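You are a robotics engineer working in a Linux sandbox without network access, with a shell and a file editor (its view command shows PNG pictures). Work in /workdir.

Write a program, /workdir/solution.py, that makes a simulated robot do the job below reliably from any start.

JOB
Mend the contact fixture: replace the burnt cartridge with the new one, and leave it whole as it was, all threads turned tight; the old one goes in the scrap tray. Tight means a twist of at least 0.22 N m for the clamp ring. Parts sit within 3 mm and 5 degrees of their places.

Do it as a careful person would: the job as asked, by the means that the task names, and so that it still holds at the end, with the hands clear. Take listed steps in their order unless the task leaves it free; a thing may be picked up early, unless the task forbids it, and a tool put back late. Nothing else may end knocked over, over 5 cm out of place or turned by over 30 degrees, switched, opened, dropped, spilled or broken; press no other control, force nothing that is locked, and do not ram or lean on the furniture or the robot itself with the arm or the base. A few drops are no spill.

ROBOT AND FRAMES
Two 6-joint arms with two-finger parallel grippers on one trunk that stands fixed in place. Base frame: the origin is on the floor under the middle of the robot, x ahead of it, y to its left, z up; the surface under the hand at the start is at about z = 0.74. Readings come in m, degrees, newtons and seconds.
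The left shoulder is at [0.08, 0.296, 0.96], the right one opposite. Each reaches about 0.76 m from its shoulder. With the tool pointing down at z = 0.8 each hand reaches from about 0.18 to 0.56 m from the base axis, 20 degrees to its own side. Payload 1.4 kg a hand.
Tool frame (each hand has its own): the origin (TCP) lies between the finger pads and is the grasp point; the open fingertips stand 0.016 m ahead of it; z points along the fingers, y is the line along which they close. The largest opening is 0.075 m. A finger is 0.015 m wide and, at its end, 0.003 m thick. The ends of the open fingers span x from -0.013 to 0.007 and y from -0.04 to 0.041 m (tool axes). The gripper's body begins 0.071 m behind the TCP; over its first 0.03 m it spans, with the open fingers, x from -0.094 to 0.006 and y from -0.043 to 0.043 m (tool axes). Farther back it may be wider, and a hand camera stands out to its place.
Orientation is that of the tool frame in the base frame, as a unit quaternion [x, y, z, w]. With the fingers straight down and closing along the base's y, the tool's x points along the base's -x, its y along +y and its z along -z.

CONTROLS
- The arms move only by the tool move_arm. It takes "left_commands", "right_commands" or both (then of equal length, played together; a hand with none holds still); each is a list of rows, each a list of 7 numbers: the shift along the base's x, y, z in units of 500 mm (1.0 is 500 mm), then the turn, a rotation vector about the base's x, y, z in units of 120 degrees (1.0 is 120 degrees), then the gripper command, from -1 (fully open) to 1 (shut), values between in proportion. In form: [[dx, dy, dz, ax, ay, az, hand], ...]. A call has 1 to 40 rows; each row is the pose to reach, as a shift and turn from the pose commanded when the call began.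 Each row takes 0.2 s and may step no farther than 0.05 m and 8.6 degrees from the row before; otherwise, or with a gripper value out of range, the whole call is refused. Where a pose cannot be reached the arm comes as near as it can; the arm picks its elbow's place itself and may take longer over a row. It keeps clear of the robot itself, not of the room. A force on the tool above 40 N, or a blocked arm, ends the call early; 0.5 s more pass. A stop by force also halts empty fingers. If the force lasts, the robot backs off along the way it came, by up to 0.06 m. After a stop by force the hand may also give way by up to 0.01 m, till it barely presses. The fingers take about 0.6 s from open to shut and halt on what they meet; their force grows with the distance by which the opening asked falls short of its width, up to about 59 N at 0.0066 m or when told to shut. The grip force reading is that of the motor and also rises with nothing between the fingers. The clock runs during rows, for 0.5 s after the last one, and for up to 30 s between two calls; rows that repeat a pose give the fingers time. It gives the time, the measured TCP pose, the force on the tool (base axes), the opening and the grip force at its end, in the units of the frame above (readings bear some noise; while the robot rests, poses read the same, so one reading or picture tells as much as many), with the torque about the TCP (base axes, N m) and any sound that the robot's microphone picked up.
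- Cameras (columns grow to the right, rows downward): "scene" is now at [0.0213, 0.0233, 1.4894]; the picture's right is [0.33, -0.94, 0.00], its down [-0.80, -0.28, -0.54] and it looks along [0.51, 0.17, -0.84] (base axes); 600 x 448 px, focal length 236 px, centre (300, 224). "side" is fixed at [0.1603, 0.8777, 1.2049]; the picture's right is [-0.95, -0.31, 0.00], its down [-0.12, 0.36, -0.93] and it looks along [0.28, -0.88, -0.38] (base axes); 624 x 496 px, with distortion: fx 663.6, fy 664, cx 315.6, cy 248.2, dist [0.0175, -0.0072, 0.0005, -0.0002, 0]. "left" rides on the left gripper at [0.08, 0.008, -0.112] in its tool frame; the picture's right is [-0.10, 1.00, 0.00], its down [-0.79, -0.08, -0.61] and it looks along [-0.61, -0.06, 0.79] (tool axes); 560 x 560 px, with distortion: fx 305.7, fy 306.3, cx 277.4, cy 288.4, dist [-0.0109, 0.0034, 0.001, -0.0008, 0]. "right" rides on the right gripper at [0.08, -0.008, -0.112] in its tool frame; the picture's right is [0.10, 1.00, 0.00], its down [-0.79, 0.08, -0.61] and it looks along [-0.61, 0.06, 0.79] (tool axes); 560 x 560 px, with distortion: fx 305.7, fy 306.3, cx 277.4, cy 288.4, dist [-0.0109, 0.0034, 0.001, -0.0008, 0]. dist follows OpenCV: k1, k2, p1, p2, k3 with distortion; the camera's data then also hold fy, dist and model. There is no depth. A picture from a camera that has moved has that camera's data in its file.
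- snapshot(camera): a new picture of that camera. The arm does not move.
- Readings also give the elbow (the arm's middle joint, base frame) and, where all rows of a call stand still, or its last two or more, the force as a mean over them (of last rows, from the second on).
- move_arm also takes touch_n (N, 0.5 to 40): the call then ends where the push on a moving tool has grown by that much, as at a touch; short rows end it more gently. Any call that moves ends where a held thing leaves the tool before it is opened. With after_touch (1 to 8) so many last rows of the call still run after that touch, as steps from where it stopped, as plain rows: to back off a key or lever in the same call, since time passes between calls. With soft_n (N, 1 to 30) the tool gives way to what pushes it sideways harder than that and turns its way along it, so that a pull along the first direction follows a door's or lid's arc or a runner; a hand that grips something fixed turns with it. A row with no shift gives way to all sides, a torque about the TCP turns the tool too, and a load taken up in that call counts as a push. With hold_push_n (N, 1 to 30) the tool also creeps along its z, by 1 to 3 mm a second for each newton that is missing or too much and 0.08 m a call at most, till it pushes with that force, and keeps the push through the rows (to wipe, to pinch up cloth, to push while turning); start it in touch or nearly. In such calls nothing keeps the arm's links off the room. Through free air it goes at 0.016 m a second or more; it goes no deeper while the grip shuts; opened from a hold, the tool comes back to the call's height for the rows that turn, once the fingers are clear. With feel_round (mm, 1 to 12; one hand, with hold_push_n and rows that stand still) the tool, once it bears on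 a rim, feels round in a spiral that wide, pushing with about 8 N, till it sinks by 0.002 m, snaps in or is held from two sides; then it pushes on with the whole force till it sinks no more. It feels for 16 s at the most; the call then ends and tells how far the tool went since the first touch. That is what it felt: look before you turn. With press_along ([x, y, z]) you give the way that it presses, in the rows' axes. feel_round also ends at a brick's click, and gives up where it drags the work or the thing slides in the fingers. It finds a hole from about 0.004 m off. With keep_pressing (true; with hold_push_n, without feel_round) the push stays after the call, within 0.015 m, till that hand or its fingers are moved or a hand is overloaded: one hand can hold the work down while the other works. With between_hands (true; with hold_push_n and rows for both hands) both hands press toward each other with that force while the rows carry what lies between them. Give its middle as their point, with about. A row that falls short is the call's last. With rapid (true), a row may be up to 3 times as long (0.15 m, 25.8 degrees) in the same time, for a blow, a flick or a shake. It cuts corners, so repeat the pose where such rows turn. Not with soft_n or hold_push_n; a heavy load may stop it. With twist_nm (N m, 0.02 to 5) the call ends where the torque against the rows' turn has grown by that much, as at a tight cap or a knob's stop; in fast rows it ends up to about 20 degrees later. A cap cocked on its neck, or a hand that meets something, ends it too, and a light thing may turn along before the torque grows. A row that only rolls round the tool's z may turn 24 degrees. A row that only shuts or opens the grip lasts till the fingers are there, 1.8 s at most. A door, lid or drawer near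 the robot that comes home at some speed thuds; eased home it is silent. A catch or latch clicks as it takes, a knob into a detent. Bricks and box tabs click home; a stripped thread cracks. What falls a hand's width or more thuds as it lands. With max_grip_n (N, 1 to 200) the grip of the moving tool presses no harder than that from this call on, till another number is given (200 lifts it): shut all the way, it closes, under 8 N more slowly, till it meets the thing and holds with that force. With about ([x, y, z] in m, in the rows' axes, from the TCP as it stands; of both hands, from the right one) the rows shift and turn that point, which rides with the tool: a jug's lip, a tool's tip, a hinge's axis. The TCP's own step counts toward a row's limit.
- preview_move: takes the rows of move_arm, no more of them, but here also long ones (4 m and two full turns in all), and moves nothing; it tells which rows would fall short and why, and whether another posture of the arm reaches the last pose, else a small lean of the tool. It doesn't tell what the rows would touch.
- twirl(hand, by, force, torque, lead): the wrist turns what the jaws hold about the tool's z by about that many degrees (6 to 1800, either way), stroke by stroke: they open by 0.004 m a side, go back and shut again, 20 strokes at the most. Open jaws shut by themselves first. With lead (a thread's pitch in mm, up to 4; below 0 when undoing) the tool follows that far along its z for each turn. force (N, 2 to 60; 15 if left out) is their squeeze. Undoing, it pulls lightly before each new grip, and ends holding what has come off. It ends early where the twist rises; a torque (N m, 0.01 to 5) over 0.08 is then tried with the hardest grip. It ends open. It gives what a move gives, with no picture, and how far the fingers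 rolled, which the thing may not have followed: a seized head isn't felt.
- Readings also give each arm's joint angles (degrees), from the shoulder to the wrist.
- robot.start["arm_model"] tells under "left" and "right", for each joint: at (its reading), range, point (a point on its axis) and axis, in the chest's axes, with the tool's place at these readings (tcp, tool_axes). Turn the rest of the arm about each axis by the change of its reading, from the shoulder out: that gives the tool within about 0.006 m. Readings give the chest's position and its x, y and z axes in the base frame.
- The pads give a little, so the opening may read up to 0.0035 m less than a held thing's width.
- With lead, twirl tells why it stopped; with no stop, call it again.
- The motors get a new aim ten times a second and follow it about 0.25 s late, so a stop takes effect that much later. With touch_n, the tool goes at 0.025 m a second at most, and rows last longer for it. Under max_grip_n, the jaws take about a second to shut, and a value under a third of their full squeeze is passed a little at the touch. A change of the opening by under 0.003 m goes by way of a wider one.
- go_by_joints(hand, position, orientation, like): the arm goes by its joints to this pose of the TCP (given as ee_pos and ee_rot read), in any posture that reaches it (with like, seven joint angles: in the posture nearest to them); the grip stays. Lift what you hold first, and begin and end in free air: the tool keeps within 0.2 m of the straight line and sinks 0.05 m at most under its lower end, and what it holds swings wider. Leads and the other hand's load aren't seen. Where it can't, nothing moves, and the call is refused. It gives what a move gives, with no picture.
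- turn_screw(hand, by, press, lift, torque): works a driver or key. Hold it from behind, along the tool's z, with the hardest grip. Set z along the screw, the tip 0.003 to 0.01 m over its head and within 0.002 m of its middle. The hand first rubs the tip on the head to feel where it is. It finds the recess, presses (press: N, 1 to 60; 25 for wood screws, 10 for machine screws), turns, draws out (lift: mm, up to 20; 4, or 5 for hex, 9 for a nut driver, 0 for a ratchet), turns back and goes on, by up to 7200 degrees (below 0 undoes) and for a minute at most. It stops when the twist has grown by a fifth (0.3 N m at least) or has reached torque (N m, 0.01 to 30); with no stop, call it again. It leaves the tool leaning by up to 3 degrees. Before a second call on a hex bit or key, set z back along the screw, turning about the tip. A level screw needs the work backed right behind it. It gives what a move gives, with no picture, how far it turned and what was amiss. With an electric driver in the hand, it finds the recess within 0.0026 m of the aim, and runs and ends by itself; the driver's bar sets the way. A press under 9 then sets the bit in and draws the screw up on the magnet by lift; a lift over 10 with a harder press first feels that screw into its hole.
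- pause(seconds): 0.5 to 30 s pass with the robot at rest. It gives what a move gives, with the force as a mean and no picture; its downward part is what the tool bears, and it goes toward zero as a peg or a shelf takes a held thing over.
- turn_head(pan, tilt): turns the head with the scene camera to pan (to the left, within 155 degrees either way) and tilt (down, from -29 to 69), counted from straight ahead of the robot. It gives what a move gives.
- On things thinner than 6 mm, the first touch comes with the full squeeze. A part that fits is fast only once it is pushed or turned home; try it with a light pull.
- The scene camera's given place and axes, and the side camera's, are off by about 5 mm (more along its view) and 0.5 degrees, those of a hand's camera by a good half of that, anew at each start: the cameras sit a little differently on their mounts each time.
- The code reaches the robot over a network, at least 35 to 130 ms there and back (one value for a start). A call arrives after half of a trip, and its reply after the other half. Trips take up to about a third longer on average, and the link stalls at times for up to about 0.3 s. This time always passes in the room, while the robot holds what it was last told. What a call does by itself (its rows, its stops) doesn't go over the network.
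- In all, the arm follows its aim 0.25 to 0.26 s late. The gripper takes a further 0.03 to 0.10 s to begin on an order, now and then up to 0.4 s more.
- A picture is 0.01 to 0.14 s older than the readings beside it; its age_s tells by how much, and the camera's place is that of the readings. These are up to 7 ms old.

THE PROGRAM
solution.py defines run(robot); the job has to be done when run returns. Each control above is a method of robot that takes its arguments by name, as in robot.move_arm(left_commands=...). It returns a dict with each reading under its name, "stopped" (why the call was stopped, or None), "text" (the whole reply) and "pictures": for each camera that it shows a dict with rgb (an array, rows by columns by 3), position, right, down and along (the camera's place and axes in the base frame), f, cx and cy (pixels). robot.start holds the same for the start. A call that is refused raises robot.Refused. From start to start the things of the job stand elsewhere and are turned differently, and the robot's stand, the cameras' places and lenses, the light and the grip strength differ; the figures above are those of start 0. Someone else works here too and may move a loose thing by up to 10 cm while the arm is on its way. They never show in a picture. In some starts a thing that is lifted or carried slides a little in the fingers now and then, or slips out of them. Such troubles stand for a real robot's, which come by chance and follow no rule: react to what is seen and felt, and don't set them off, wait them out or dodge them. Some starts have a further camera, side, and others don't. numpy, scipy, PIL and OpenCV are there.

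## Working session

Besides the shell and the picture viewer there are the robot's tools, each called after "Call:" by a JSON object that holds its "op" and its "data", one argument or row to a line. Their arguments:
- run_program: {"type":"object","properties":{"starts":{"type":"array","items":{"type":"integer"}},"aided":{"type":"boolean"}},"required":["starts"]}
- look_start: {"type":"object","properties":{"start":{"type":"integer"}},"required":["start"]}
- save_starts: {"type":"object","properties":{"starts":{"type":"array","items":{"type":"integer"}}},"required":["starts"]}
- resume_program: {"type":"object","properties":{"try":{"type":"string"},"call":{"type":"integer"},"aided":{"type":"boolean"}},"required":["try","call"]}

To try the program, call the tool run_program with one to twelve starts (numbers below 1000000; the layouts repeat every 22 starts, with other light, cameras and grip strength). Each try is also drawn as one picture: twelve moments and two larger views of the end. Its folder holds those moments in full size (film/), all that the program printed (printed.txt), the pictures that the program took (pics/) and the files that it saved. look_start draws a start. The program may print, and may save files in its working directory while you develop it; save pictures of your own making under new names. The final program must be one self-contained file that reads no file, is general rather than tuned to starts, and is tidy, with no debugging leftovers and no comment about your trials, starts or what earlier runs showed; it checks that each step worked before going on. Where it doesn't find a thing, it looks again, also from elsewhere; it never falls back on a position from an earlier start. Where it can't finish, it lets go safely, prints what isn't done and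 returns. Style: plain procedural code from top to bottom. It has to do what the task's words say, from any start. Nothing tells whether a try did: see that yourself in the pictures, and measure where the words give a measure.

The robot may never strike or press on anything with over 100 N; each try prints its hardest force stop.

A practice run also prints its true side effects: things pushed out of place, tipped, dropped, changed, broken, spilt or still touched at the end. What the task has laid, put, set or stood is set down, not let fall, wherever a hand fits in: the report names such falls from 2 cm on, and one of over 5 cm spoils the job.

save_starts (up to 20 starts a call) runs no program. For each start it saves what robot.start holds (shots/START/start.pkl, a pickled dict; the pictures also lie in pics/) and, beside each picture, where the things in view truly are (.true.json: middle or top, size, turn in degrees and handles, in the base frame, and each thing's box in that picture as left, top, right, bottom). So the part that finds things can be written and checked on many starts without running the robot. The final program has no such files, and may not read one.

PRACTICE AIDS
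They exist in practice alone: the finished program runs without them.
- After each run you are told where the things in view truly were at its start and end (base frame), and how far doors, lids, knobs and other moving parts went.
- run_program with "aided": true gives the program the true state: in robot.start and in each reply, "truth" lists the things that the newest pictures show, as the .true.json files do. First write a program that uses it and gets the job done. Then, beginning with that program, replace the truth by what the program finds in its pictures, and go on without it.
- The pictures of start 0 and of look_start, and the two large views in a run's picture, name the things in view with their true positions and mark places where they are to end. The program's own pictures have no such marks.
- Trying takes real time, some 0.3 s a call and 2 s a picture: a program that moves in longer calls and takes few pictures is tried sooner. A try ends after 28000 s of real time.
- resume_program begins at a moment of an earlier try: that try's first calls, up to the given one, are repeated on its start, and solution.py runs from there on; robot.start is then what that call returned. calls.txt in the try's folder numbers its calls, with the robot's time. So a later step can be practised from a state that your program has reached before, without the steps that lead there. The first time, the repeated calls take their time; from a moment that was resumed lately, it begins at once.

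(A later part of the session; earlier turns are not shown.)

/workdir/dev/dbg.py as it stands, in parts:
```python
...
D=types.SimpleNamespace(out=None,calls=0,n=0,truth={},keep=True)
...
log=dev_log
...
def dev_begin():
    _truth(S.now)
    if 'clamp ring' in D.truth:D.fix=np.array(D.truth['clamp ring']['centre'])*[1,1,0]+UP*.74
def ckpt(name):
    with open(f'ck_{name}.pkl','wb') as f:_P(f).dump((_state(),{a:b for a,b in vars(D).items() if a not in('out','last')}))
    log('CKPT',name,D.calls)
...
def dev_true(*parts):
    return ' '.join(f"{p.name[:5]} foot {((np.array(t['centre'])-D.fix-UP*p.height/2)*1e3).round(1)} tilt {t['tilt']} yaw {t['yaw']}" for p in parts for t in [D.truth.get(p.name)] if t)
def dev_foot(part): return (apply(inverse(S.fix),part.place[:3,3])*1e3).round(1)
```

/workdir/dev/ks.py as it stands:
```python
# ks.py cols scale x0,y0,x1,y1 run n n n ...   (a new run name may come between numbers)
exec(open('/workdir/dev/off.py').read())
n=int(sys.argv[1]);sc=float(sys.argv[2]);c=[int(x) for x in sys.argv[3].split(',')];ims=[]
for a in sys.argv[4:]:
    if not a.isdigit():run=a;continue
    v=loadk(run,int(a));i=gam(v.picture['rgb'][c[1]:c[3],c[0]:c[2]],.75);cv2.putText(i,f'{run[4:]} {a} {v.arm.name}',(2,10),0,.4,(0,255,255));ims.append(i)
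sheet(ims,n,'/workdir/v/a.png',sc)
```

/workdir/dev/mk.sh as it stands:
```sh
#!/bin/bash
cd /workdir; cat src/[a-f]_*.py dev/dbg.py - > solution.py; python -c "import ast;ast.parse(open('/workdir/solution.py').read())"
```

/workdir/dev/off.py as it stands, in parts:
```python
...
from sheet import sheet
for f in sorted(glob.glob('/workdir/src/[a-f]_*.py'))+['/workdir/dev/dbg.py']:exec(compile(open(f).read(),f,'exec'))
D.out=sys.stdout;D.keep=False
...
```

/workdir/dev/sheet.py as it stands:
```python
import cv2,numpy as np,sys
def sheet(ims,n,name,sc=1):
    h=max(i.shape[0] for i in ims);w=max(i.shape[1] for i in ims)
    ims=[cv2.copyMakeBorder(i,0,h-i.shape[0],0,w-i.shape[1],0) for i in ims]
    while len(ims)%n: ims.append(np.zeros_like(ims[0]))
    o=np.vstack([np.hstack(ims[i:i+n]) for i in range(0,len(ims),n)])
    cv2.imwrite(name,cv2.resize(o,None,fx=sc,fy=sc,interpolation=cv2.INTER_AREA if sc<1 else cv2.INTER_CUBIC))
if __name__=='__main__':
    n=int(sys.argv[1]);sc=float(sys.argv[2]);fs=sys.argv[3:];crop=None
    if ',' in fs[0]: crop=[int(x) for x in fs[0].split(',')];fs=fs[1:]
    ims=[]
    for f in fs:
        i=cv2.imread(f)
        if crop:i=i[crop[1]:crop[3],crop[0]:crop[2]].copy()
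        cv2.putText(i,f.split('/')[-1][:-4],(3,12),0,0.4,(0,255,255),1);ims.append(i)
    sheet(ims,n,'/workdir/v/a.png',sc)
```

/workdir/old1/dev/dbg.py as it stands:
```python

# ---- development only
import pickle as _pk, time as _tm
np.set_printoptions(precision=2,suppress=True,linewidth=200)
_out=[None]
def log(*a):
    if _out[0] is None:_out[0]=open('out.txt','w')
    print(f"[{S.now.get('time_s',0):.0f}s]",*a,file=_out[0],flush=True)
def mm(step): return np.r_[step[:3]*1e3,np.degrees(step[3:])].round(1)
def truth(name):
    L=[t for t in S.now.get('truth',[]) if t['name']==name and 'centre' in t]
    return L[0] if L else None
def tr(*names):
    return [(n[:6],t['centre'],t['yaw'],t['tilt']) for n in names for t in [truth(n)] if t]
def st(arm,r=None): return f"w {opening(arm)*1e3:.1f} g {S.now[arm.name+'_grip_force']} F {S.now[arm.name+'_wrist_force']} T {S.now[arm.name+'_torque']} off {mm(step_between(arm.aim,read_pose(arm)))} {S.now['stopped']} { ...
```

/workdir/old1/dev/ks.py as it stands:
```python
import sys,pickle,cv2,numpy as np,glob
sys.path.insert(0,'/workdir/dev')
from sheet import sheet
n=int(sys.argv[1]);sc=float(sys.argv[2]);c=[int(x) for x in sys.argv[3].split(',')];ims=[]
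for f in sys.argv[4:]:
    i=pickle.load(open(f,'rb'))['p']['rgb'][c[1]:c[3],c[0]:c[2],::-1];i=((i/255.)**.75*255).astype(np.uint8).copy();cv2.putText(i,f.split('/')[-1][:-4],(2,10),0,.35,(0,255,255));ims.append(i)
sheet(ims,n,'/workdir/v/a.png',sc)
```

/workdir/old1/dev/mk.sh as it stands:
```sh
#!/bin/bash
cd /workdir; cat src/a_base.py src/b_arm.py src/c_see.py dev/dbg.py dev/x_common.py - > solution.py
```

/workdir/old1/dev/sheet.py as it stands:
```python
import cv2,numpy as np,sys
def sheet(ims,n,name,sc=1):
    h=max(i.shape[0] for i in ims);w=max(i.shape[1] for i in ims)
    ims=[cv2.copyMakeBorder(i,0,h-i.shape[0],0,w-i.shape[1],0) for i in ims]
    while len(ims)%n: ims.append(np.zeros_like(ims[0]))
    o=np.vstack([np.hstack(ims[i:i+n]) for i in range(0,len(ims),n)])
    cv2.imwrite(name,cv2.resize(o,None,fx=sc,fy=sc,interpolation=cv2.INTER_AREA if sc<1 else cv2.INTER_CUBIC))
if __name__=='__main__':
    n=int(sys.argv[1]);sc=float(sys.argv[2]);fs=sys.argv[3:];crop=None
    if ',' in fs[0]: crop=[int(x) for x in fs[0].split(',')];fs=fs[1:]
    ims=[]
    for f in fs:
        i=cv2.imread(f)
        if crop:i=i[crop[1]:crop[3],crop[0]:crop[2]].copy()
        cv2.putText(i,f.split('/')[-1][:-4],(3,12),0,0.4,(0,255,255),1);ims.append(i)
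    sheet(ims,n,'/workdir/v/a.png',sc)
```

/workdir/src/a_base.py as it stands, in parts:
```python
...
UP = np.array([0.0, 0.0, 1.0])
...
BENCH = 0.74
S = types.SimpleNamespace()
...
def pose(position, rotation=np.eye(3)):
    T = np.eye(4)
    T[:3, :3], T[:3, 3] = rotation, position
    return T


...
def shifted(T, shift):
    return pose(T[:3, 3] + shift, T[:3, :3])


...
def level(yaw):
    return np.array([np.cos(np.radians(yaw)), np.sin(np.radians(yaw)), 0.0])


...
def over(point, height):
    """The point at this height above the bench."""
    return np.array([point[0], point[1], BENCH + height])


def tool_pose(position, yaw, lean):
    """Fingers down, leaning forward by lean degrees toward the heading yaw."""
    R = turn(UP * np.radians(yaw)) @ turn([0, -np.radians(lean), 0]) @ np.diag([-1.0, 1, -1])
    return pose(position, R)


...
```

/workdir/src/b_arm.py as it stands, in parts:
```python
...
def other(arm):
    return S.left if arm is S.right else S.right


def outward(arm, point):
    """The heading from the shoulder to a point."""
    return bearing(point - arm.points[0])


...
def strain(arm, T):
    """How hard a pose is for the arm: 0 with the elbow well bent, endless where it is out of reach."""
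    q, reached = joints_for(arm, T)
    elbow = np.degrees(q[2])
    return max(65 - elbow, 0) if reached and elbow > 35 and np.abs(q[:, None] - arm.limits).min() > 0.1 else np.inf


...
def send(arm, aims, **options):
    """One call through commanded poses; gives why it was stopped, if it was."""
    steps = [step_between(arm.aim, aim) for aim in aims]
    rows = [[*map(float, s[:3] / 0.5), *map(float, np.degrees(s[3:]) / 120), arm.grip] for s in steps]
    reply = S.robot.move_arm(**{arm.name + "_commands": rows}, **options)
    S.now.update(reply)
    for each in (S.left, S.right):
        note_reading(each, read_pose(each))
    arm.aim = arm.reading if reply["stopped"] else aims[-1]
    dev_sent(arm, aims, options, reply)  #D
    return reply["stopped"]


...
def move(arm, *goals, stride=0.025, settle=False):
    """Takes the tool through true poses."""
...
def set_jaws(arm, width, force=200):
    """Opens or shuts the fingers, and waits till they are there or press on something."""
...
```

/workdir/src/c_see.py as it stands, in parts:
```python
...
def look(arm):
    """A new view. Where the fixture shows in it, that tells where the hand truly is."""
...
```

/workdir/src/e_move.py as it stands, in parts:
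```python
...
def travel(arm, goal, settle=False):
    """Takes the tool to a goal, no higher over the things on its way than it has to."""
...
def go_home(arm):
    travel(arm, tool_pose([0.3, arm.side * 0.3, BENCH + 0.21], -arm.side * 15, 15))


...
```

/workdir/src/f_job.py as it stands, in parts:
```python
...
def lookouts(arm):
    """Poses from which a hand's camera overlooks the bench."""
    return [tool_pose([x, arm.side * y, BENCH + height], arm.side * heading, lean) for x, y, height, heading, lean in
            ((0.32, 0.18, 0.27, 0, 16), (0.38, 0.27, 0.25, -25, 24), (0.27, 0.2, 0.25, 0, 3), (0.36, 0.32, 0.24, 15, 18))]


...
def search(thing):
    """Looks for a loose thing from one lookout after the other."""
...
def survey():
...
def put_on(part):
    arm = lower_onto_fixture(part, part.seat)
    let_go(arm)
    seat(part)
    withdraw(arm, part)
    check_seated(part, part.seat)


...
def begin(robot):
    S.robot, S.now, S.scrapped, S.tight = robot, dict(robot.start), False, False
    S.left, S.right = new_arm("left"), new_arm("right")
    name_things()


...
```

```bash
cd /workdir; cat > dev/stats.py <<'E'
import glob,re,sys,numpy as np
for f in sorted(glob.glob(f'/workdir/runs/{sys.argv[1]}*/out.txt')):
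    out=[]
    for l in open(f):
        m=re.search(r'(held\d) (\w+ \w+) ([\d.]+) \[.*?\] (.*?) ?chg \[(.*?)\]',l)
        if m:
            c=np.array(m[5].split(),float)
            if np.abs(c[:3]).max()>2.5 or np.abs(c[3:]).max()>1.5 or 0<float(m[3])<.5: out.append(l.strip()[:160])
        elif re.search('MISHAP|TROUBLE|STOP|TEXT|jaws',l) and 'torque grew' not in l: out.append(l.strip()[:200])
    tw=[l.split('twists')[1].split(' w ')[0][-28:] for l in open(f) if 'twists' in l]
    print(f[14:-8],'entered',sum('entered' in l for l in open(f)),tw)
    for o in out[:int(sys.argv[2]) if len(sys.argv)>2 else 12]:print('    ',o)
E
python dev/stats.py 020
```

```text
020_start100 entered 3 [', 0.48, 0.38, 0.43, 0.54] 33']
     [233s c134]    held1 guide barrel 0.79 [-101.   -57.6   12.5] err [-1.3  0.3  1.5] tilt 1.1/0 chg [ 1.1 -1.3 -6.4 -1.3 -1.5  0. ]
     [321s c198] MISHAP the guide barrel has been moved
020_start101 entered 3 ['2, 0.24, 0.32, 0.5, 0.51] 23']
020_start102 entered 3 ['.19, 0.3, 0.38, 0.4, 0.5] 33']
020_start103 entered 3 [', 0.35, 0.42, 0.43, 0.51] 28']
020_start104 entered 3 [', 0.23, 0.22, 0.46, 0.52] 21']
     [334s c208] MISHAP the guide barrel has been moved
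020_start15 entered 3 ['17, 0.25, 0.36, 0.4, 0.5] 31']
020_start16 entered 3 [', 0.36, 0.39, 0.44, 0.48] 29']
020_start17 entered 3 ['9, 0.3, 0.31, 0.39, 0.59] 33']
020_start18 entered 3 ['23, 0.4, 0.34, 0.5, 0.49] 23']
     [197s c102]    held1 clamp ring 0.79 [-103.3   41.2   16.5] err [ 0.1  0.1 -0.1] tilt 4.8/7 chg [-2.6  1.3 -4.7 -1.  -4.5 -0. ]
     [270s c157]    held1 burnt cartridge 0.9 [ 24.  204.   26.4] err [ 2.4  0.4 -2.1] tilt 0.5/1 chg [ 2.6 -0.5 -0.8  0.2 -0.3  0. ]
020_start19 entered 3 [', 0.22, 0.41, 0.44, 0.49] 19']
020_start20 entered 3 [', 0.31, 0.39, 0.47, 0.46] 31']
020_start21 entered 3 [', 0.34, 0.42, 0.45, 0.58] 35']
     [210s c110]    held1 clamp ring 0.82 [-101.8   24.    22. ] err [-0.5 -0.3  0.5] tilt 2.6/3 chg [-2.   1.1 -2.1 -0.9 -2.1 -0. ]
     [342s c210] MISHAP the guide barrel has been moved
```

```bash
cd /workdir
ls runs | tail -3; ls src dev; cat src/f_job.py | sed -n 1,100p
```

```text
020_start19
020_start20
020_start21
dev:
brief.sh
dbg.py
dims.py
ffit.py
fitall.py
kfit.py
kin.py
ks.py
lib0.py
main.py
mk.sh
off.py
sheet.py
stats.py
vis0.py
x_common.py

src:
a_base.py
b_arm.py
c_see.py
d_parts.py
e_move.py
f_job.py


# ---------------------------------------------------------------- getting to know the scene

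def calibrate_camera(arm):
    """Finds how a hand's camera sits, with the open fingers in front of the plain mat."""
    set_jaws(arm, 0.075)
    fits = []
    for x, y, heading in ((0.27, 0.29, 20), (0.25, 0.24, -10), (0.26, 0.33, 40)):
        move(arm, tool_pose([x, arm.side * y, BENCH + 0.17], arm.side * heading, -3))
        fits.append(fit_mount(new_view(arm)))
        dev_log("mount", arm.name, mm(step_between(arm.given_mount, fits[-1][0])), fits[-1][1])  #D
        if fits[-1][1] > 0.88:
            break
    arm.mount = max(fits, key=lambda fit: fit[1])[0]


def lookouts(arm):
    """Poses from which a hand's camera overlooks the bench."""
    return [tool_pose([x, arm.side * y, BENCH + height], arm.side * heading, lean) for x, y, height, heading, lean in
            ((0.32, 0.18, 0.27, 0, 16), (0.38, 0.27, 0.25, -25, 24), (0.27, 0.2, 0.25, 0, 3), (0.36, 0.32, 0.24, 15, 18))]


def mat_colour(view):
    grid = np.stack(np.meshgrid(np.arange(0.33, 0.56, 0.01), np.arange(-0.35, 0.35, 0.01), BENCH), -1).reshape(-1, 3)
    pixels = project(view.picture, view.camera, grid)
    x, y = np.round(pixels[sample(view.mask, pixels) < 0.1]).astype(int).T
    colours = view.rgb[y, x]
    return np.median(colours[colours.sum(1) > np.percentile(colours.sum(1), 40)], 0)


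def seat(part, height=None):
    part.place, part.seated = pose(over(S.fix[:3, 3], part.seat if height is None else height)), True


def set_fixture(point, yaw):
    S.fix = pose(over(point, 0), turn(UP * np.radians(yaw)))
    for part in (S.old, S.barrel, S.ring):
        seat(part)


def spot_fixture(view):
    """Looks for the fixture under anything of the clamp ring's blue; tells whether it is there."""
    for point in patches(view, S.ring, 0.052):
        for yaw in (0, 20, -20, 40, -40, 60, -60, 80, -80):
            set_fixture(point, yaw)
            camera, count, share = fit_fixture(view, True)
            dev_log("fixture?", point, yaw, count, round(share, 2))  #D
            if count >= 80 and share > 0.7:
                found = view.camera @ inverse(camera) @ S.fix
                set_fixture(found[:3, 3], bearing(found[:3, 0]))
                return True
    return False


def find_fixture():
    for left, right in zip(lookouts(S.left), lookouts(S.right)):
        move(S.left, left)
        move(S.right, right)
        views = [new_view(S.left), new_view(S.right)]
        for view in views:
            view.arm.white = mat_colour(view)
        if any(spot_fixture(view) for view in views):
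            return
    raise Trouble("the fixture is not to be seen")


def calibrate_arm(arm):
    """Learns how a hand's readings err, by looking at the fixture from several sides."""
    go_home(other(arm))
    centre = S.fix[:3, 3]
    swings = (0, 45, -45) if arm is S.worker else (0, 25, -25)
    for swing, back, height in [(0, 0.11, 0.18)] + [(swing, 0.035, 0.15) for swing in swings]:
        heading = outward(arm, centre) + swing
        poses = [tool_pose(over(centre - back * level(heading), height), heading, lean) for lean in (22, 30, 38, 46)]
        move(arm, min(poses, key=lambda T: strain(arm, T)))
        look(arm)
    if len(arm.sightings) < 3:
        raise Trouble(f"the {arm.name} hand's camera does not make out the fixture")


def spot(view, thing):
    return spot_box(view, thing) if thing is S.tray or thing is S.holder else spot_part(view, thing)


def search(thing):
    """Looks for a loose thing from one lookout after the other."""
    for number in range(4):
        for arm in (S.left, S.right):
            if not arm.held:
                travel(arm, lookouts(arm)[number])
                if spot(look(arm), thing):
                    return
    raise Trouble(f"the {thing.name} is not to be seen")


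def survey():
    for arm in (S.left, S.right):
        calibrate_camera(arm)
    find_fixture()
```

```bash
cd /workdir; cat > dev/shares.py <<'E'
import glob,re,sys,numpy as np,collections
np.set_printoptions(precision=2,suppress=True,linewidth=200)
G=collections.defaultdict(list)
for pre in sys.argv[1:]:
  for f in sorted(glob.glob(f'/workdir/runs/{pre}*/out.txt')):
    for l in open(f):
        m=re.search(r'\]    (\w+) (\w+ \w+) ([\d.]+) \[(.*?)\] err \[(.*?)\] tilt ([\d.]+)/(\d+)',l)
        if m:
            e=np.array(m[5].split(),float);tag=m[1]
            if tag=='spot':tag+='+' if np.hypot(*e[:2])<8 else '-'
            G[tag,m[2]].append([float(m[3]),np.hypot(*e[:2]),abs(e[2]),abs(float(m[6])-float(m[7]))])
for k in sorted(G):
    a=np.array(G[k]);print(k,len(a),'share',np.percentile(a[:,0],[0,2,10,50,98,100]),'xy',np.percentile(a[:,1],[50,95,100]),'z',np.percentile(a[:,2],[50,100]),'tilt',a[:,3].max().round(1))
E
python dev/shares.py 018 019 020; grep -h '] look' runs/0{19,20}*/out.txt | awk '{n++; if($6>=80&&$7>0.72)s++} END{print n,s}'
```

```text
('again', 'burnt cartridge') 71 share [0.55 0.64 0.71 0.84 0.96 0.97] xy [0.32 0.73 1.  ] z [0.2 2.7] tilt 0.5
('again', 'clamp ring') 140 share [0.38 0.47 0.51 0.59 0.71 0.75] xy [0.54 0.83 1.08] z [0.6 1.2] tilt 0.5
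('again', 'guide barrel') 77 share [0.88 0.91 0.94 1.   1.   1.  ] xy [0.85 1.3  1.49] z [0.2 0.9] tilt 0.6
('held1', 'burnt cartridge') 27 share [0.52 0.54 0.57 0.77 0.96 0.97] xy [2.1  4.62 4.8 ] z [2.6 4.2] tilt 1.0
('held1', 'clamp ring') 27 share [0.66 0.67 0.73 0.82 0.99 1.  ] xy [0.76 1.89 2.02] z [0.6 1.7] tilt 2.2
('held1', 'guide barrel') 27 share [0.65 0.69 0.75 0.89 1.   1.  ] xy [0.67 1.19 1.33] z [0.6 2.1] tilt 1.1
('held2', 'clamp ring') 54 share [0.77 0.77 0.8  0.86 0.98 0.98] xy [0.34 0.87 1.27] z [0.2 0.6] tilt 1.0
('held2', 'guide barrel') 54 share [0.87 0.89 0.96 0.98 1.   1.  ] xy [0.54 1.05 1.22] z [0.2 0.6] tilt 1.0
('held2', 'new cartridge') 54 share [0.   0.   0.   0.29 0.93 0.95] xy [0.64 1.7  1.91] z [0.35 1.6 ] tilt 1.0
('intray', 'burnt cartridge') 27 share [0.26 0.34 0.47 0.69 0.85 0.85] xy [ 2.55  4.08 16.51] z [0.2 0.4] tilt 0.5
('seated', 'clamp ring') 54 share [0.63 0.63 0.65 0.73 0.83 0.86] xy [0.22 0.55 0.78] z [0.3 0.6] tilt 0.6
('seated', 'guide barrel') 27 share [0.58 0.63 0.71 0.83 0.9  0.91] xy [0.45 0.8  0.92] z [0.1 0.3] tilt 0.5
('seated', 'new cartridge') 27 share [0.68 0.68 0.69 0.77 0.89 0.9 ] xy [0.45 0.87 0.92] z [0.3 0.6] tilt 0.4
('spot+', 'clamp ring') 262 share [0.   0.5  0.65 0.73 1.   1.  ] xy [0.92 1.66 7.21] z [0.2 1. ] tilt 0.6
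('spot+', 'guide barrel') 199 share [0.68 0.74 0.9  0.98 1.   1.  ] xy [0.72 2.1  3.91] z [0.1 1.7] tilt 1.1
('spot+', 'new cartridge') 365 share [0.   0.   0.52 0.85 1.   1.  ] xy [1.36 4.13 6.33] z [0.5 2.8] tilt 0.4
('spot-', 'clamp ring') 2 share [0.   0.   0.02 0.1  0.19 0.19] xy [41.81 71.14 74.4 ] z [0.5 0.5] tilt 0.0
('spot-', 'guide barrel') 175 share [0.   0.   0.04 0.2  0.42 0.45] xy [104.93 261.58 334.58] z [0.  2.5] tilt 0.4
('spot-', 'new cartridge') 2 share [0.16 0.17 0.21 0.42 0.66 0.67] xy [ 9.7  10.54 10.63] z [0.5 0.5] tilt 0.1
1609 1445
```

```bash
cd /workdir; python - <<'E'
p='/workdir/src/b_arm.py';s=open(p).read()
s=s.replace("""    reply = S.robot.move_arm(""","""    dev_rows(arm, rows)  #D
    reply = S.robot.move_arm(""")
open(p,'w').write(s)
p='/workdir/dev/dbg.py';s=open(p).read()
s+='''def dev_rows(arm,rows):
    # practice only: let go of the held part after so many rows, to rehearse the recovery
    plan=getattr(D,'drop',{})
    if arm.held and plan.get(arm.held.name):
        todo=plan[arm.held.name]
        if todo[0]<len(rows):
            for r in rows[max(todo[0],0):]:r[6]=1-2*(arm.held.width+.008)/.075
            k=len(rows)-max(todo[0],0);n=min(max(5-k,0),40-len(rows));rows+= [list(rows[-1]) for _ in range(n)]
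            m=min(5,40-len(rows));rows+=[rows[-1][:6]+[1.0] for _ in range(m)]
            log('DROP',arm.held.name,dev_foot(arm.held),todo.pop(0),len(rows))
        else:todo[0]-=len(rows)
'''
open(p,'w').write(s)
E
dev/mk.sh <<'E'
def run(robot):
    begin(robot);dev_begin()
    rng=np.random.default_rng(int(abs(robot.start['left_ee_pos'][0]*1e4+robot.start['right_ee_pos'][1]*1e7)))
    D.drop={'clamp ring':[int(rng.integers(16,36))],'guide barrel':[int(rng.integers(9,26))],'burnt cartridge':[int(rng.integers(5,22))],'new cartridge':[int(rng.integers(8,45))]}
    survey()
    for part,step in ((S.ring,take_ring_off),(S.barrel,take_barrel_off),(S.old,scrap_old),(S.new,lambda:put_on(S.new))):
        try:step();log('NODROP',part.name)
        except Trouble as e:log('MISHAP',e)
        for arm in (S.left,S.right):
            if arm.held:
                arm.held.place=None;arm.held=None;arm.sag=np.zeros(6);set_jaws(arm,.075);move(arm,shifted(arm.pose,UP*max(BENCH+.17-arm.pose[2,3],.001)));look(arm)
        log('LANDED',dev_true(part));log(D.truth.get(part.name))
    ckpt('dropped')
    for n in range(4):
        for arm in (S.left,S.right):
            travel(arm,lookouts(arm)[n]);look(arm);log('LOOKOUT',D.n)
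    for part in S.parts:
        c=np.array(D.truth[part.name]['centre']);arm=S.left if c[1]>0 else S.right;go_home(other(arm))
        for sw in (0,50):
            h=outward(arm,c)+sw*arm.side
            poses=[tool_pose(over(c+.01*level(h),.13),h,lean) for lean in (15,22,30,38,46)]
            move(arm,min(poses,key=lambda T:strain(arm,T)));look(arm);log('CLOSE',D.n,dev_true(part))
E
```

```text
(no output)
```

Call:
{"op": "run_program", "data": {
  "starts": [200,201,202,203,204,205,206,207,208,209,210,211],
  "aided": true
}}

```text
start 200: the program ran to its end; ended at 351 s after 193 calls; force stops 0; side effects: contact burnt was dropped, not set down; picture: runs/021_start200/film.png
truly, at the start (base frame, m): new cartridge middle [0.388, -0.041, 0.76], turned -151.0 degrees; guide barrel middle [0.48, 0.0, 0.814], turned -90.0 degrees; clamp ring middle [0.48, 0.0, 0.79], turned -90.0 degrees; scrap tray top [0.49, 0.2, 0.744], turned -90.0 degrees; spares holder middle [0.49, -0.18, 0.749], turned -90.0 degrees; scrap tray middle [0.49, 0.2, 0.754], turned -90.0 degrees
truly, at the end (base frame, m): new cartridge middle [0.48, 0.001, 0.794], turned -158.0 degrees; guide barrel middle [0.419, -0.105, 0.764], turned -98.0 degrees; clamp ring middle [0.391, 0.043, 0.749], turned -129.0 degrees; burnt cartridge middle [0.502, 0.127, 0.748], turned 90.0 degrees; scrap tray top [0.49, 0.2, 0.744], turned -90.0 degrees; scrap tray middle [0.49, 0.2, 0.754], turned -90.0 degrees; spares holder middle [0.49, -0.18, 0.749], turned -90.0 degrees

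start 201: the program ran to its end; ended at 364 s after 196 calls; force stops 0; side effects: none; picture: runs/021_start201/film.png
truly, at the start (base frame, m): new cartridge middle [0.391, -0.169, 0.76], turned -97.0 degrees; guide barrel middle [0.48, -0.05, 0.814], turned -90.0 degrees; clamp ring middle [0.48, -0.05, 0.79], turned -90.0 degrees; scrap tray top [0.49, 0.15, 0.744], turned -90.0 degrees; spares holder middle [0.49, -0.23, 0.749], turned -90.0 degrees; scrap tray middle [0.49, 0.15, 0.754], turned -90.0 degrees
truly, at the end (base frame, m): new cartridge middle [0.587, -0.075, 0.748], turned 49.0 degrees; guide barrel middle [0.38, 0.027, 0.764], turned -75.0 degrees; clamp ring middle [0.375, -0.072, 0.749], turned -29.0 degrees; burnt cartridge middle [0.481, 0.039, 0.748], turned -174.0 degrees; scrap tray top [0.49, 0.15, 0.744], turned -90.0 degrees; spares holder middle [0.49, -0.23, 0.749], turned -90.0 degrees; scrap tray middle [0.49, 0.15, 0.754], turned -90.0 degrees; leaflet middle [0.818, -0.104, 0.873], turned -102.0 degrees

start 202: the program ran to its end; ended at 334 s after 185 calls; force stops 0; side effects: none; picture: runs/021_start202/film.png
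truly, at the start (base frame, m): new cartridge middle [0.321, 0.039, 0.76], turned -157.0 degrees; guide barrel middle [0.48, 0.1, 0.814], turned -90.0 degrees; clamp ring middle [0.48, 0.1, 0.79], turned -90.0 degrees; scrap tray top [0.49, 0.3, 0.744], turned -90.0 degrees; scrap tray middle [0.49, 0.3, 0.754], turned -90.0 degrees; spares holder middle [0.49, -0.08, 0.749], turned -90.0 degrees
truly, at the end (base frame, m): new cartridge middle [0.321, 0.039, 0.76], turned -157.0 degrees; guide barrel middle [0.389, 0.016, 0.754], turned -78.0 degrees; clamp ring middle [0.39, 0.144, 0.749], turned -50.0 degrees; scrap tray top [0.49, 0.3, 0.744], turned -90.0 degrees; scrap tray middle [0.49, 0.3, 0.754], turned -90.0 degrees; spares holder middle [0.49, -0.08, 0.749], turned -90.0 degrees; leaflet middle [0.766, 0.027, 0.873], turned -97.0 degrees

start 203: the program ran to its end; ended at 348 s after 194 calls; force stops 0; side effects: none; picture: runs/021_start203/film.png
truly, at the start (base frame, m): new cartridge middle [0.488, -0.011, 0.76], turned -139.0 degrees; guide barrel middle [0.48, -0.1, 0.814], turned -90.0 degrees; clamp ring middle [0.48, -0.1, 0.79], turned -90.0 degrees; scrap tray top [0.49, 0.1, 0.744], turned -90.0 degrees; scrap tray middle [0.49, 0.1, 0.754], turned -90.0 degrees; spares holder middle [0.49, -0.28, 0.749], turned -90.0 degrees; leaflet middle [0.698, -0.09, 0.873], turned -97.0 degrees
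truly, at the end (base frame, m): new cartridge middle [0.477, -0.021, 0.748], turned 151.0 degrees; guide barrel middle [0.391, -0.05, 0.764], turned -88.0 degrees; clamp ring middle [0.328, -0.11, 0.749], turned 179.0 degrees; burnt cartridge middle [0.484, -0.115, 0.798], turned -161.0 degrees; scrap tray top [0.49, 0.1, 0.744], turned -90.0 degrees; spares holder middle [0.49, -0.28, 0.749], turned -90.0 degrees; scrap tray middle [0.49, 0.1, 0.754], turned -90.0 degrees; leaflet middle [0.698, -0.09, 0.873], turned -97.0 degrees

start 204: the program ran to its end; ended at 362 s after 199 calls; force stops 0; side effects: contact burnt was dropped, not set down; picture: runs/021_start204/film.png
truly, at the start (base frame, m): new cartridge middle [0.486, -0.207, 0.76], turned 35.0 degrees; guide barrel middle [0.48, 0.05, 0.814], turned -90.0 degrees; clamp ring middle [0.48, 0.05, 0.79], turned -90.0 degrees; scrap tray top [0.49, 0.25, 0.744], turned -90.0 degrees; scrap tray middle [0.49, 0.25, 0.754], turned -90.0 degrees; spares holder middle [0.49, -0.13, 0.749], turned -90.0 degrees
truly, at the end (base frame, m): new cartridge middle [0.391, -0.036, 0.748], turned 51.0 degrees; guide barrel middle [0.295, 0.064, 0.754], turned 34.0 degrees; clamp ring middle [0.377, 0.089, 0.749], turned 88.0 degrees; burnt cartridge middle [0.465, 0.122, 0.748], turned -89.0 degrees; scrap tray top [0.49, 0.25, 0.744], turned -90.0 degrees; scrap tray middle [0.49, 0.25, 0.754], turned -90.0 degrees; spares holder middle [0.49, -0.13, 0.749], turned -90.0 degrees; leaflet middle [0.787, 0.054, 0.873], turned -110.0 degrees

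start 205: the program ran to its end; ended at 327 s after 186 calls; force stops 0; side effects: none; picture: runs/021_start205/film.png
truly, at the start (base frame, m): new cartridge middle [0.513, -0.186, 0.76], turned 58.0 degrees; guide barrel middle [0.48, -0.1, 0.814], turned -90.0 degrees; clamp ring middle [0.48, -0.1, 0.79], turned -90.0 degrees; scrap tray top [0.49, 0.1, 0.744], turned -90.0 degrees; spares holder middle [0.49, -0.28, 0.749], turned -90.0 degrees; scrap tray middle [0.49, 0.1, 0.754], turned -90.0 degrees
truly, at the end (base frame, m): new cartridge middle [0.522, -0.214, 0.748], turned 17.0 degrees; guide barrel middle [0.458, -0.192, 0.764], turned 54.0 degrees; clamp ring middle [0.409, -0.119, 0.749], turned -21.0 degrees; burnt cartridge middle [0.493, -0.178, 0.748], turned -33.0 degrees; scrap tray top [0.49, 0.1, 0.744], turned -90.0 degrees; spares holder middle [0.49, -0.28, 0.749], turned -90.0 degrees; scrap tray middle [0.49, 0.1, 0.754], turned -90.0 degrees; leaflet middle [0.765, -0.166, 0.873], turned -75.0 degrees

start 206: the program ran to its end; ended at 355 s after 199 calls; force stops 0; side effects: contact ring on the floor; picture: runs/021_start206/film.png
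truly, at the start (base frame, m): new cartridge middle [0.583, -0.069, 0.76], turned 110.0 degrees; guide barrel middle [0.48, 0.05, 0.814], turned -90.0 degrees; clamp ring middle [0.48, 0.05, 0.79], turned -90.0 degrees; scrap tray top [0.49, 0.25, 0.744], turned -90.0 degrees; spares holder middle [0.49, -0.13, 0.749], turned -90.0 degrees; scrap tray middle [0.49, 0.25, 0.754], turned -90.0 degrees
truly, at the end (base frame, m): new cartridge middle [0.488, -0.085, 0.748], turned 91.0 degrees; guide barrel middle [0.419, 0.069, 0.754], turned -174.0 degrees; clamp ring middle [0.642, 6.538, 0.023], turned -96.0 degrees; burnt cartridge middle [0.474, 0.155, 0.748], turned -109.0 degrees; scrap tray top [0.49, 0.25, 0.744], turned -90.0 degrees; spares holder middle [0.49, -0.131, 0.749], turned -90.0 degrees; first repair tote middle [0.76, 0.51, 0.777], turned -90.0 degrees; scrap tray middle [0.49, 0.25, 0.754], turned -90.0 degrees

start 207: the program crashed; ended at 268 s after 153 calls; force stops 0; side effects: contact ring is still touched; picture: runs/021_start207/film.png
truly, at the start (base frame, m): new cartridge middle [0.401, -0.005, 0.76], turned -138.0 degrees; guide barrel middle [0.48, 0.1, 0.814], turned -90.0 degrees; clamp ring middle [0.48, 0.1, 0.79], turned -90.0 degrees; scrap tray top [0.49, 0.3, 0.744], turned -90.0 degrees; scrap tray middle [0.49, 0.3, 0.754], turned -90.0 degrees; spares holder middle [0.49, -0.08, 0.749], turned -90.0 degrees
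truly, at the end (base frame, m): new cartridge middle [0.401, -0.005, 0.76], turned -138.0 degrees; guide barrel middle [0.48, 0.101, 0.814], turned -86.0 degrees; clamp ring middle [0.368, 0.315, 0.987], turned 74.0 degrees; scrap tray top [0.49, 0.3, 0.744], turned -90.0 degrees; scrap tray middle [0.49, 0.3, 0.754], turned -90.0 degrees; spares holder middle [0.49, -0.08, 0.749], turned -90.0 degrees; second repair tote middle [0.76, -0.36, 0.777], turned -90.0 degrees
Traceback (most recent call last):
  File "solution.py", line 1364, in run
    c=np.array(D.truth[part.name]['centre']);arm=S.left if c[1]>0 else S.right;go_home(other(arm))
               ~~~~~~~^^^^^^^^^^^
KeyError: 'burnt cartridge'

start 208: the program ran to its end; ended at 360 s after 199 calls; force stops 0; side effects: contact burnt was dropped, not set down; picture: runs/021_start208/film.png
truly, at the start (base frame, m): new cartridge middle [0.555, -0.269, 0.76], turned -21.0 degrees; guide barrel middle [0.48, -0.1, 0.814], turned -90.0 degrees; clamp ring middle [0.48, -0.1, 0.79], turned -90.0 degrees; scrap tray top [0.49, 0.1, 0.744], turned -90.0 degrees; scrap tray middle [0.49, 0.1, 0.754], turned -90.0 degrees; spares holder middle [0.49, -0.28, 0.749], turned -90.0 degrees
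truly, at the end (base frame, m): new cartridge middle [0.48, -0.1, 0.794], turned -4.0 degrees; guide barrel middle [0.416, -0.085, 0.754], turned -89.0 degrees; clamp ring middle [0.398, -0.14, 0.749], turned -21.0 degrees; burnt cartridge middle [0.486, -0.004, 0.748], turned -2.0 degrees; scrap tray top [0.49, 0.1, 0.744], turned -90.0 degrees; spares holder middle [0.49, -0.28, 0.749], turned -90.0 degrees; scrap tray middle [0.49, 0.1, 0.754], turned -90.0 degrees; leaflet middle [0.812, -0.069, 0.873], turned -100.0 degrees

start 209: the program ran to its end; ended at 356 s after 195 calls; force stops 0; side effects: none; picture: runs/021_start209/film.png
truly, at the start (base frame, m): new cartridge middle [0.564, -0.057, 0.76], turned -134.0 degrees; guide barrel middle [0.48, -0.05, 0.814], turned -90.0 degrees; clamp ring middle [0.48, -0.05, 0.79], turned -90.0 degrees; scrap tray top [0.49, 0.15, 0.744], turned -90.0 degrees; spares holder middle [0.49, -0.23, 0.749], turned -90.0 degrees; scrap tray middle [0.49, 0.15, 0.754], turned -90.0 degrees
truly, at the end (base frame, m): new cartridge middle [0.469, -0.052, 0.81], turned -135.0 degrees; guide barrel middle [0.421, -0.147, 0.764], turned -98.0 degrees; clamp ring middle [0.376, -0.064, 0.749], turned -29.0 degrees; burnt cartridge middle [0.468, 0.019, 0.748], turned 176.0 degrees; scrap tray top [0.49, 0.15, 0.744], turned -90.0 degrees; spares holder middle [0.49, -0.23, 0.749], turned -90.0 degrees; scrap tray middle [0.49, 0.15, 0.754], turned -90.0 degrees; leaflet middle [0.835, -0.052, 0.873], turned -93.0 degrees

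start 210: the program ran to its end; ended at 337 s after 194 calls; force stops 0; side effects: none; picture: runs/021_start210/film.png
truly, at the start (base frame, m): new cartridge middle [0.422, -0.235, 0.76], turned -35.0 degrees; guide barrel middle [0.48, 0.05, 0.814], turned -90.0 degrees; clamp ring middle [0.48, 0.05, 0.79], turned -90.0 degrees; scrap tray top [0.49, 0.25, 0.744], turned -90.0 degrees; scrap tray middle [0.49, 0.25, 0.754], turned -90.0 degrees; spares holder middle [0.49, -0.13, 0.749], turned -90.0 degrees
truly, at the end (base frame, m): new cartridge middle [0.428, -0.221, 0.748], turned -79.0 degrees; guide barrel middle [0.232, 0.039, 0.754], turned -90.0 degrees; clamp ring middle [0.408, 0.078, 0.749], turned -15.0 degrees; burnt cartridge middle [0.48, 0.05, 0.794], turned -89.0 degrees; scrap tray top [0.49, 0.25, 0.744], turned -90.0 degrees; scrap tray middle [0.49, 0.25, 0.754], turned -90.0 degrees; spares holder middle [0.49, -0.13, 0.749], turned -90.0 degrees; leaflet middle [0.762, 0.098, 0.873], turned -89.0 degrees

start 211: the program ran to its end; ended at 343 s after 187 calls; force stops 0; side effects: none; picture: runs/021_start211/film.png
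truly, at the start (base frame, m): new cartridge middle [0.413, -0.131, 0.76], turned 7.0 degrees; guide barrel middle [0.48, -0.1, 0.814], turned -90.0 degrees; clamp ring middle [0.48, -0.1, 0.79], turned -90.0 degrees; scrap tray top [0.49, 0.1, 0.744], turned -90.0 degrees; spares holder middle [0.49, -0.28, 0.749], turned -90.0 degrees; scrap tray middle [0.49, 0.1, 0.754], turned -90.0 degrees; leaflet middle [0.725, -0.166, 0.873], turned -91.0 degrees
truly, at the end (base frame, m): new cartridge middle [0.303, -0.184, 0.748], turned -8.0 degrees; guide barrel middle [0.398, -0.149, 0.754], turned -39.0 degrees; clamp ring middle [0.387, -0.112, 0.749], turned 4.0 degrees; burnt cartridge middle [0.49, 0.071, 0.764], turned -74.0 degrees; scrap tray top [0.49, 0.1, 0.744], turned -90.0 degrees; spares holder middle [0.49, -0.28, 0.749], turned -90.0 degrees; scrap tray middle [0.49, 0.1, 0.754], turned -90.0 degrees; leaflet middle [0.725, -0.166, 0.873], turned -91.0 degrees
```

```bash
cd /workdir; for r in runs/021*; do echo $r; grep -E 'DROP|LANDED' $r/out.txt | sed -e 's/^\[[^]]*\] //' | paste - - | cut -c1-150; done; grep -A1 LANDED runs/021_start200/out.txt | tail -1
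```

```text
runs/021_start200
DROP clamp ring [ -1.9  -0.3 101.4] 9 22	LANDED clamp foot [-89.   43.    0.5] tilt 0 yaw -129.0
DROP guide barrel [-2.8 -4.1 74.3] 9 22	LANDED guide foot [ -61. -105.    0.] tilt 0 yaw -98.0
DROP burnt cartridge [-1.5  2.9 50.8] 6 23	LANDED burnt foot [ 22.  127.  -12.5] tilt 90 yaw 90.0
DROP new cartridge [-2.7  0.2 60.5] 8 18	LANDED new c foot [ 0.   1.  33.5] tilt 0 yaw -158.0
runs/021_start201
DROP clamp ring [  0.2  -0.1 104.2] 13 23	LANDED clamp foot [-105.   -22.     0.5] tilt 0 yaw -29.0
DROP guide barrel [-1.7 -0.2 78. ] 14 24	LANDED guide foot [-100.   77.    0.] tilt 0 yaw -75.0
DROP burnt cartridge [-0.4  0.8 53. ] 4 22	LANDED burnt foot [  1.   89.  -12.5] tilt 90 yaw -174.0
DROP new cartridge [ -90.6 -119.7   15.2] 26 36	LANDED new c foot [107.  -25.  -12.5] tilt 90 yaw 49.0
runs/021_start202
DROP clamp ring [  0.3   0.5 101.9] 16 26	LANDED clamp foot [-90.   44.    0.5] tilt 180 yaw -50.0
DROP guide barrel [-2.1  1.8 75.1] 9 20	LANDED guide foot [-91. -84. -10.] tilt 96 yaw -78.0
DROP burnt cartridge [-2.5  1.1 51.8] 2 24	LANDED burnt foot [-187.   543.   -12.5] tilt 90 yaw -73.0
LANDED new c foot [-159.   -61.    -0.5] tilt 0 yaw -157.0	
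runs/021_start203
DROP clamp ring [ -1.   -0.5 101.6] 7 24	LANDED clamp foot [-152.   -10.     0.5] tilt 180 yaw 179.0
DROP guide barrel [-2.6 -2.4 75.8] 8 19	LANDED guide foot [-89.  50.   0.] tilt 0 yaw -88.0
DROP burnt cartridge [-3.8  1.2 51.1] 1 23	LANDED burnt foot [  4.  -15.   37.5] tilt 90 yaw -161.0
DROP new cartridge [ 8.  86.9 13.9] 4 28	LANDED new c foot [ -3.   79.  -12.5] tilt 90 yaw 151.0
runs/021_start204
DROP clamp ring [-98.6  44.7  53. ] 1 11	LANDED clamp foot [-103.    39.     0.5] tilt 0 yaw 88.0
DROP guide barrel [-2.3  2.6 75.7] 3 19	LANDED guide foot [-68. -22. -10.] tilt 96 yaw -1.0
DROP burnt cartridge [-1.3  1.6 51.5] 7 24	LANDED burnt foot [-15.   72.  -12.5] tilt 90 yaw -89.0
DROP new cartridge [   4.5 -257.4   13.6] 25 40	LANDED new c foot [-89.  -86.  -12.5] tilt 90 yaw 51.0
runs/021_start205
DROP clamp ring [ -0.4   0.5 104.2] 9 24	LANDED clamp foot [-71.  -19.    0.5] tilt 0 yaw -21.0
DROP guide barrel [-2.1 -2.3 71.5] 1 11	LANDED guide foot [-14.  -8.  59.] tilt 37 yaw -84.0
DROP burnt cartridge [-2.6  0.8 52. ] 2 22	LANDED burnt foot [ 13.  -78.  -12.5] tilt 90 yaw -33.0
LANDED new c foot [  42.  -114.   -12.5] tilt 90 yaw 17.0	
runs/021_start206
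DROP clamp ring [ -1.    1.8 100.1] 4 24	LANDED clamp foot [ -25.  4349.  -725.5] tilt 90 yaw -94.0
DROP guide barrel [-1.3  1.6 76.9] 5 18	LANDED guide foot [-61.  19. -10.] tilt 96 yaw -174.0
DROP burnt cartridge [-2.6  2.2 53.3] 9 24	LANDED burnt foot [ -6.  105.  -12.5] tilt 90 yaw -109.0
DROP new cartridge [ 102.7 -121.9   12.4] 14 33	LANDED new c foot [   8.  -135.   -12.5] tilt 90 yaw 91.0
runs/021_start207
DROP clamp ring [ -0.5  -0.1 101.2] 2 25	LANDED clamp foot [-7.   1.  80.5] tilt 48 yaw 36.0
LANDED guide foot [-1.  1. 50.] tilt 0 yaw -90.0	LANDED 
LANDED new c foot [ -79.  -105.    -0.5] tilt 0 yaw -138.0	
runs/021_start208
DROP clamp ring [ -0.    1.2 103.5] 11 24	LANDED clamp foot [-82.  -40.    0.5] tilt 0 yaw -21.0
DROP guide barrel [-3.6 -1.6 76. ] 3 19	LANDED guide foot [-64.  15. -10.] tilt 96 yaw -89.0
DROP burnt cartridge [ 0.5  1.4 53.4] 10 22	LANDED burnt foot [  6.   96.  -12.5] tilt 90 yaw -2.0
DROP new cartridge [-3.4 -1.8 63.2] 10 20	LANDED new c foot [ 0.   0.  33.5] tilt 0 yaw -4.0
runs/021_start209
DROP clamp ring [ -0.6  -0.1 101.6] 16 26	LANDED clamp foot [-104.   -14.     0.5] tilt 0 yaw -29.0
DROP guide barrel [-2.1 -0.9 76.5] 9 19	LANDED guide foot [-59. -97.   0.] tilt 0 yaw -98.0
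DROP burnt cartridge [-2.3  1.7 51.5] 3 22	LANDED burnt foot [-12.   69.  -12.5] tilt 90 yaw 176.0
DROP new cartridge [81.1 -5.9 10.8] 14 27	LANDED new c foot [-11.   -2.   49.5] tilt 0 yaw -135.0
runs/021_start210
DROP clamp ring [ -0.6   0.6 102. ] 10 25	LANDED clamp foot [-72.   28.    0.5] tilt 0 yaw -15.0
DROP guide barrel [-1.8 -0.1 75.7] 4 19	LANDED guide foot [-248.  -11.  -10.] tilt 96 yaw -90.0
DROP burnt cartridge [-0.6  0.3 44.2] 0 10	LANDED burnt foot [ 0.   0.  33.5] tilt 0 yaw -89.0
DROP new cartridge [ -59.6 -284.8   14.8] 5 40	LANDED new c foot [ -52.  -271.   -12.5] tilt 90 yaw -79.0
runs/021_start211
DROP clamp ring [ -1.1   0.9 103.5] 8 22	LANDED clamp foot [-93.  -12.    0.5] tilt 0 yaw 5.0
DROP guide barrel [-3.8 -1.7 71.9] 1 11	LANDED guide foot [-18. -10.  58.] tilt 47 yaw -80.0
DROP burnt cartridge [-2.   2.1 51.9] 13 23	LANDED burnt foot [ 10.  171.    3.5] tilt 0 yaw -74.0
LANDED new c foot [-177.   -84.   -12.5] tilt 90 yaw -8.0	
[294s c157] {'name': 'new cartridge', 'centre': [0.48, 0.001, 0.794], 'size': [0.016, 0.016, 0.041], 'yaw': -158.0, 'tilt': 0, 'foot_top_z': [0.774, 0.815]}
```

```bash
cd /workdir
for s in 202 204 206; do grep -E 'LOOKOUT|CLOSE' runs/021_start$s/out.txt | sed -e 's/^\[[^]]*\] //' | cut -c1-70 | paste -s | sed 's/LOOKOUT//g'; done
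```

```text
 26	 27	 28	 29	 30	 31	 32	 33	CLOSE 34 burnt foot [-187.   543.   -12.5] tilt 90 yaw -73.0	CLOSE 35 burnt foot [-187.   543.   -12.5] tilt 90 yaw -73.0	CLOSE 36 new c foot [-159.   -61.    -0.5] tilt 0 yaw -157.0	CLOSE 37 new c foot [-159.   -61.    -0.5] tilt 0 yaw -157.0	CLOSE 38 guide foot [-91. -84. -10.] tilt 96 yaw -78.0	CLOSE 39 guide foot [-91. -84. -10.] tilt 96 yaw -78.0	CLOSE 40 clamp foot [-90.   44.    0.5] tilt 180 yaw -50.0	CLOSE 41 clamp foot [-90.   44.    0.5] tilt 180 yaw -50.0
 28	 29	 30	 31	 32	 33	 34	 35	CLOSE 36 burnt foot [-15.   72.  -12.5] tilt 90 yaw -89.0	CLOSE 37 burnt foot [-15.   72.  -12.5] tilt 90 yaw -89.0	CLOSE 38 new c foot [-89.  -86.  -12.5] tilt 90 yaw 51.0	CLOSE 39 new c foot [-89.  -86.  -12.5] tilt 90 yaw 51.0	CLOSE 40 guide foot [-185.   14.  -10.] tilt 96 yaw 34.0	CLOSE 41 guide foot [-185.   14.  -10.] tilt 96 yaw 34.0	CLOSE 42 clamp foot [-103.    39.     0.5] tilt 0 yaw 88.0	CLOSE 43 clamp foot [-103.    39.     0.5] tilt 0 yaw 88.0
 30	 31	 32	 33	 34	 35	 36	 37	CLOSE 38 burnt foot [ -6.  105.  -12.5] tilt 90 yaw -109.0	CLOSE 39 burnt foot [ -6.  105.  -12.5] tilt 90 yaw -109.0	CLOSE 40 new c foot [   8.  -135.   -12.5] tilt 90 yaw 91.0	CLOSE 41 new c foot [   8.  -135.   -12.5] tilt 90 yaw 91.0	CLOSE 42 guide foot [-61.  19. -10.] tilt 96 yaw -174.0	CLOSE 43 guide foot [-61.  19. -10.] tilt 96 yaw -174.0	CLOSE 44 clamp foot [ 162.  6488.  -725.5] tilt 90 yaw -96.0	CLOSE 45 clamp foot [ 162.  6488.  -725.5] tilt 90 yaw -96.0
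```

```bash
cd /workdir; python dev/ks.py 3 1.0 0,0,560,340 021_start202 26 38 40 021_start204 28 36 38 40 021_start206 40 42
```

```text
(no output)
```

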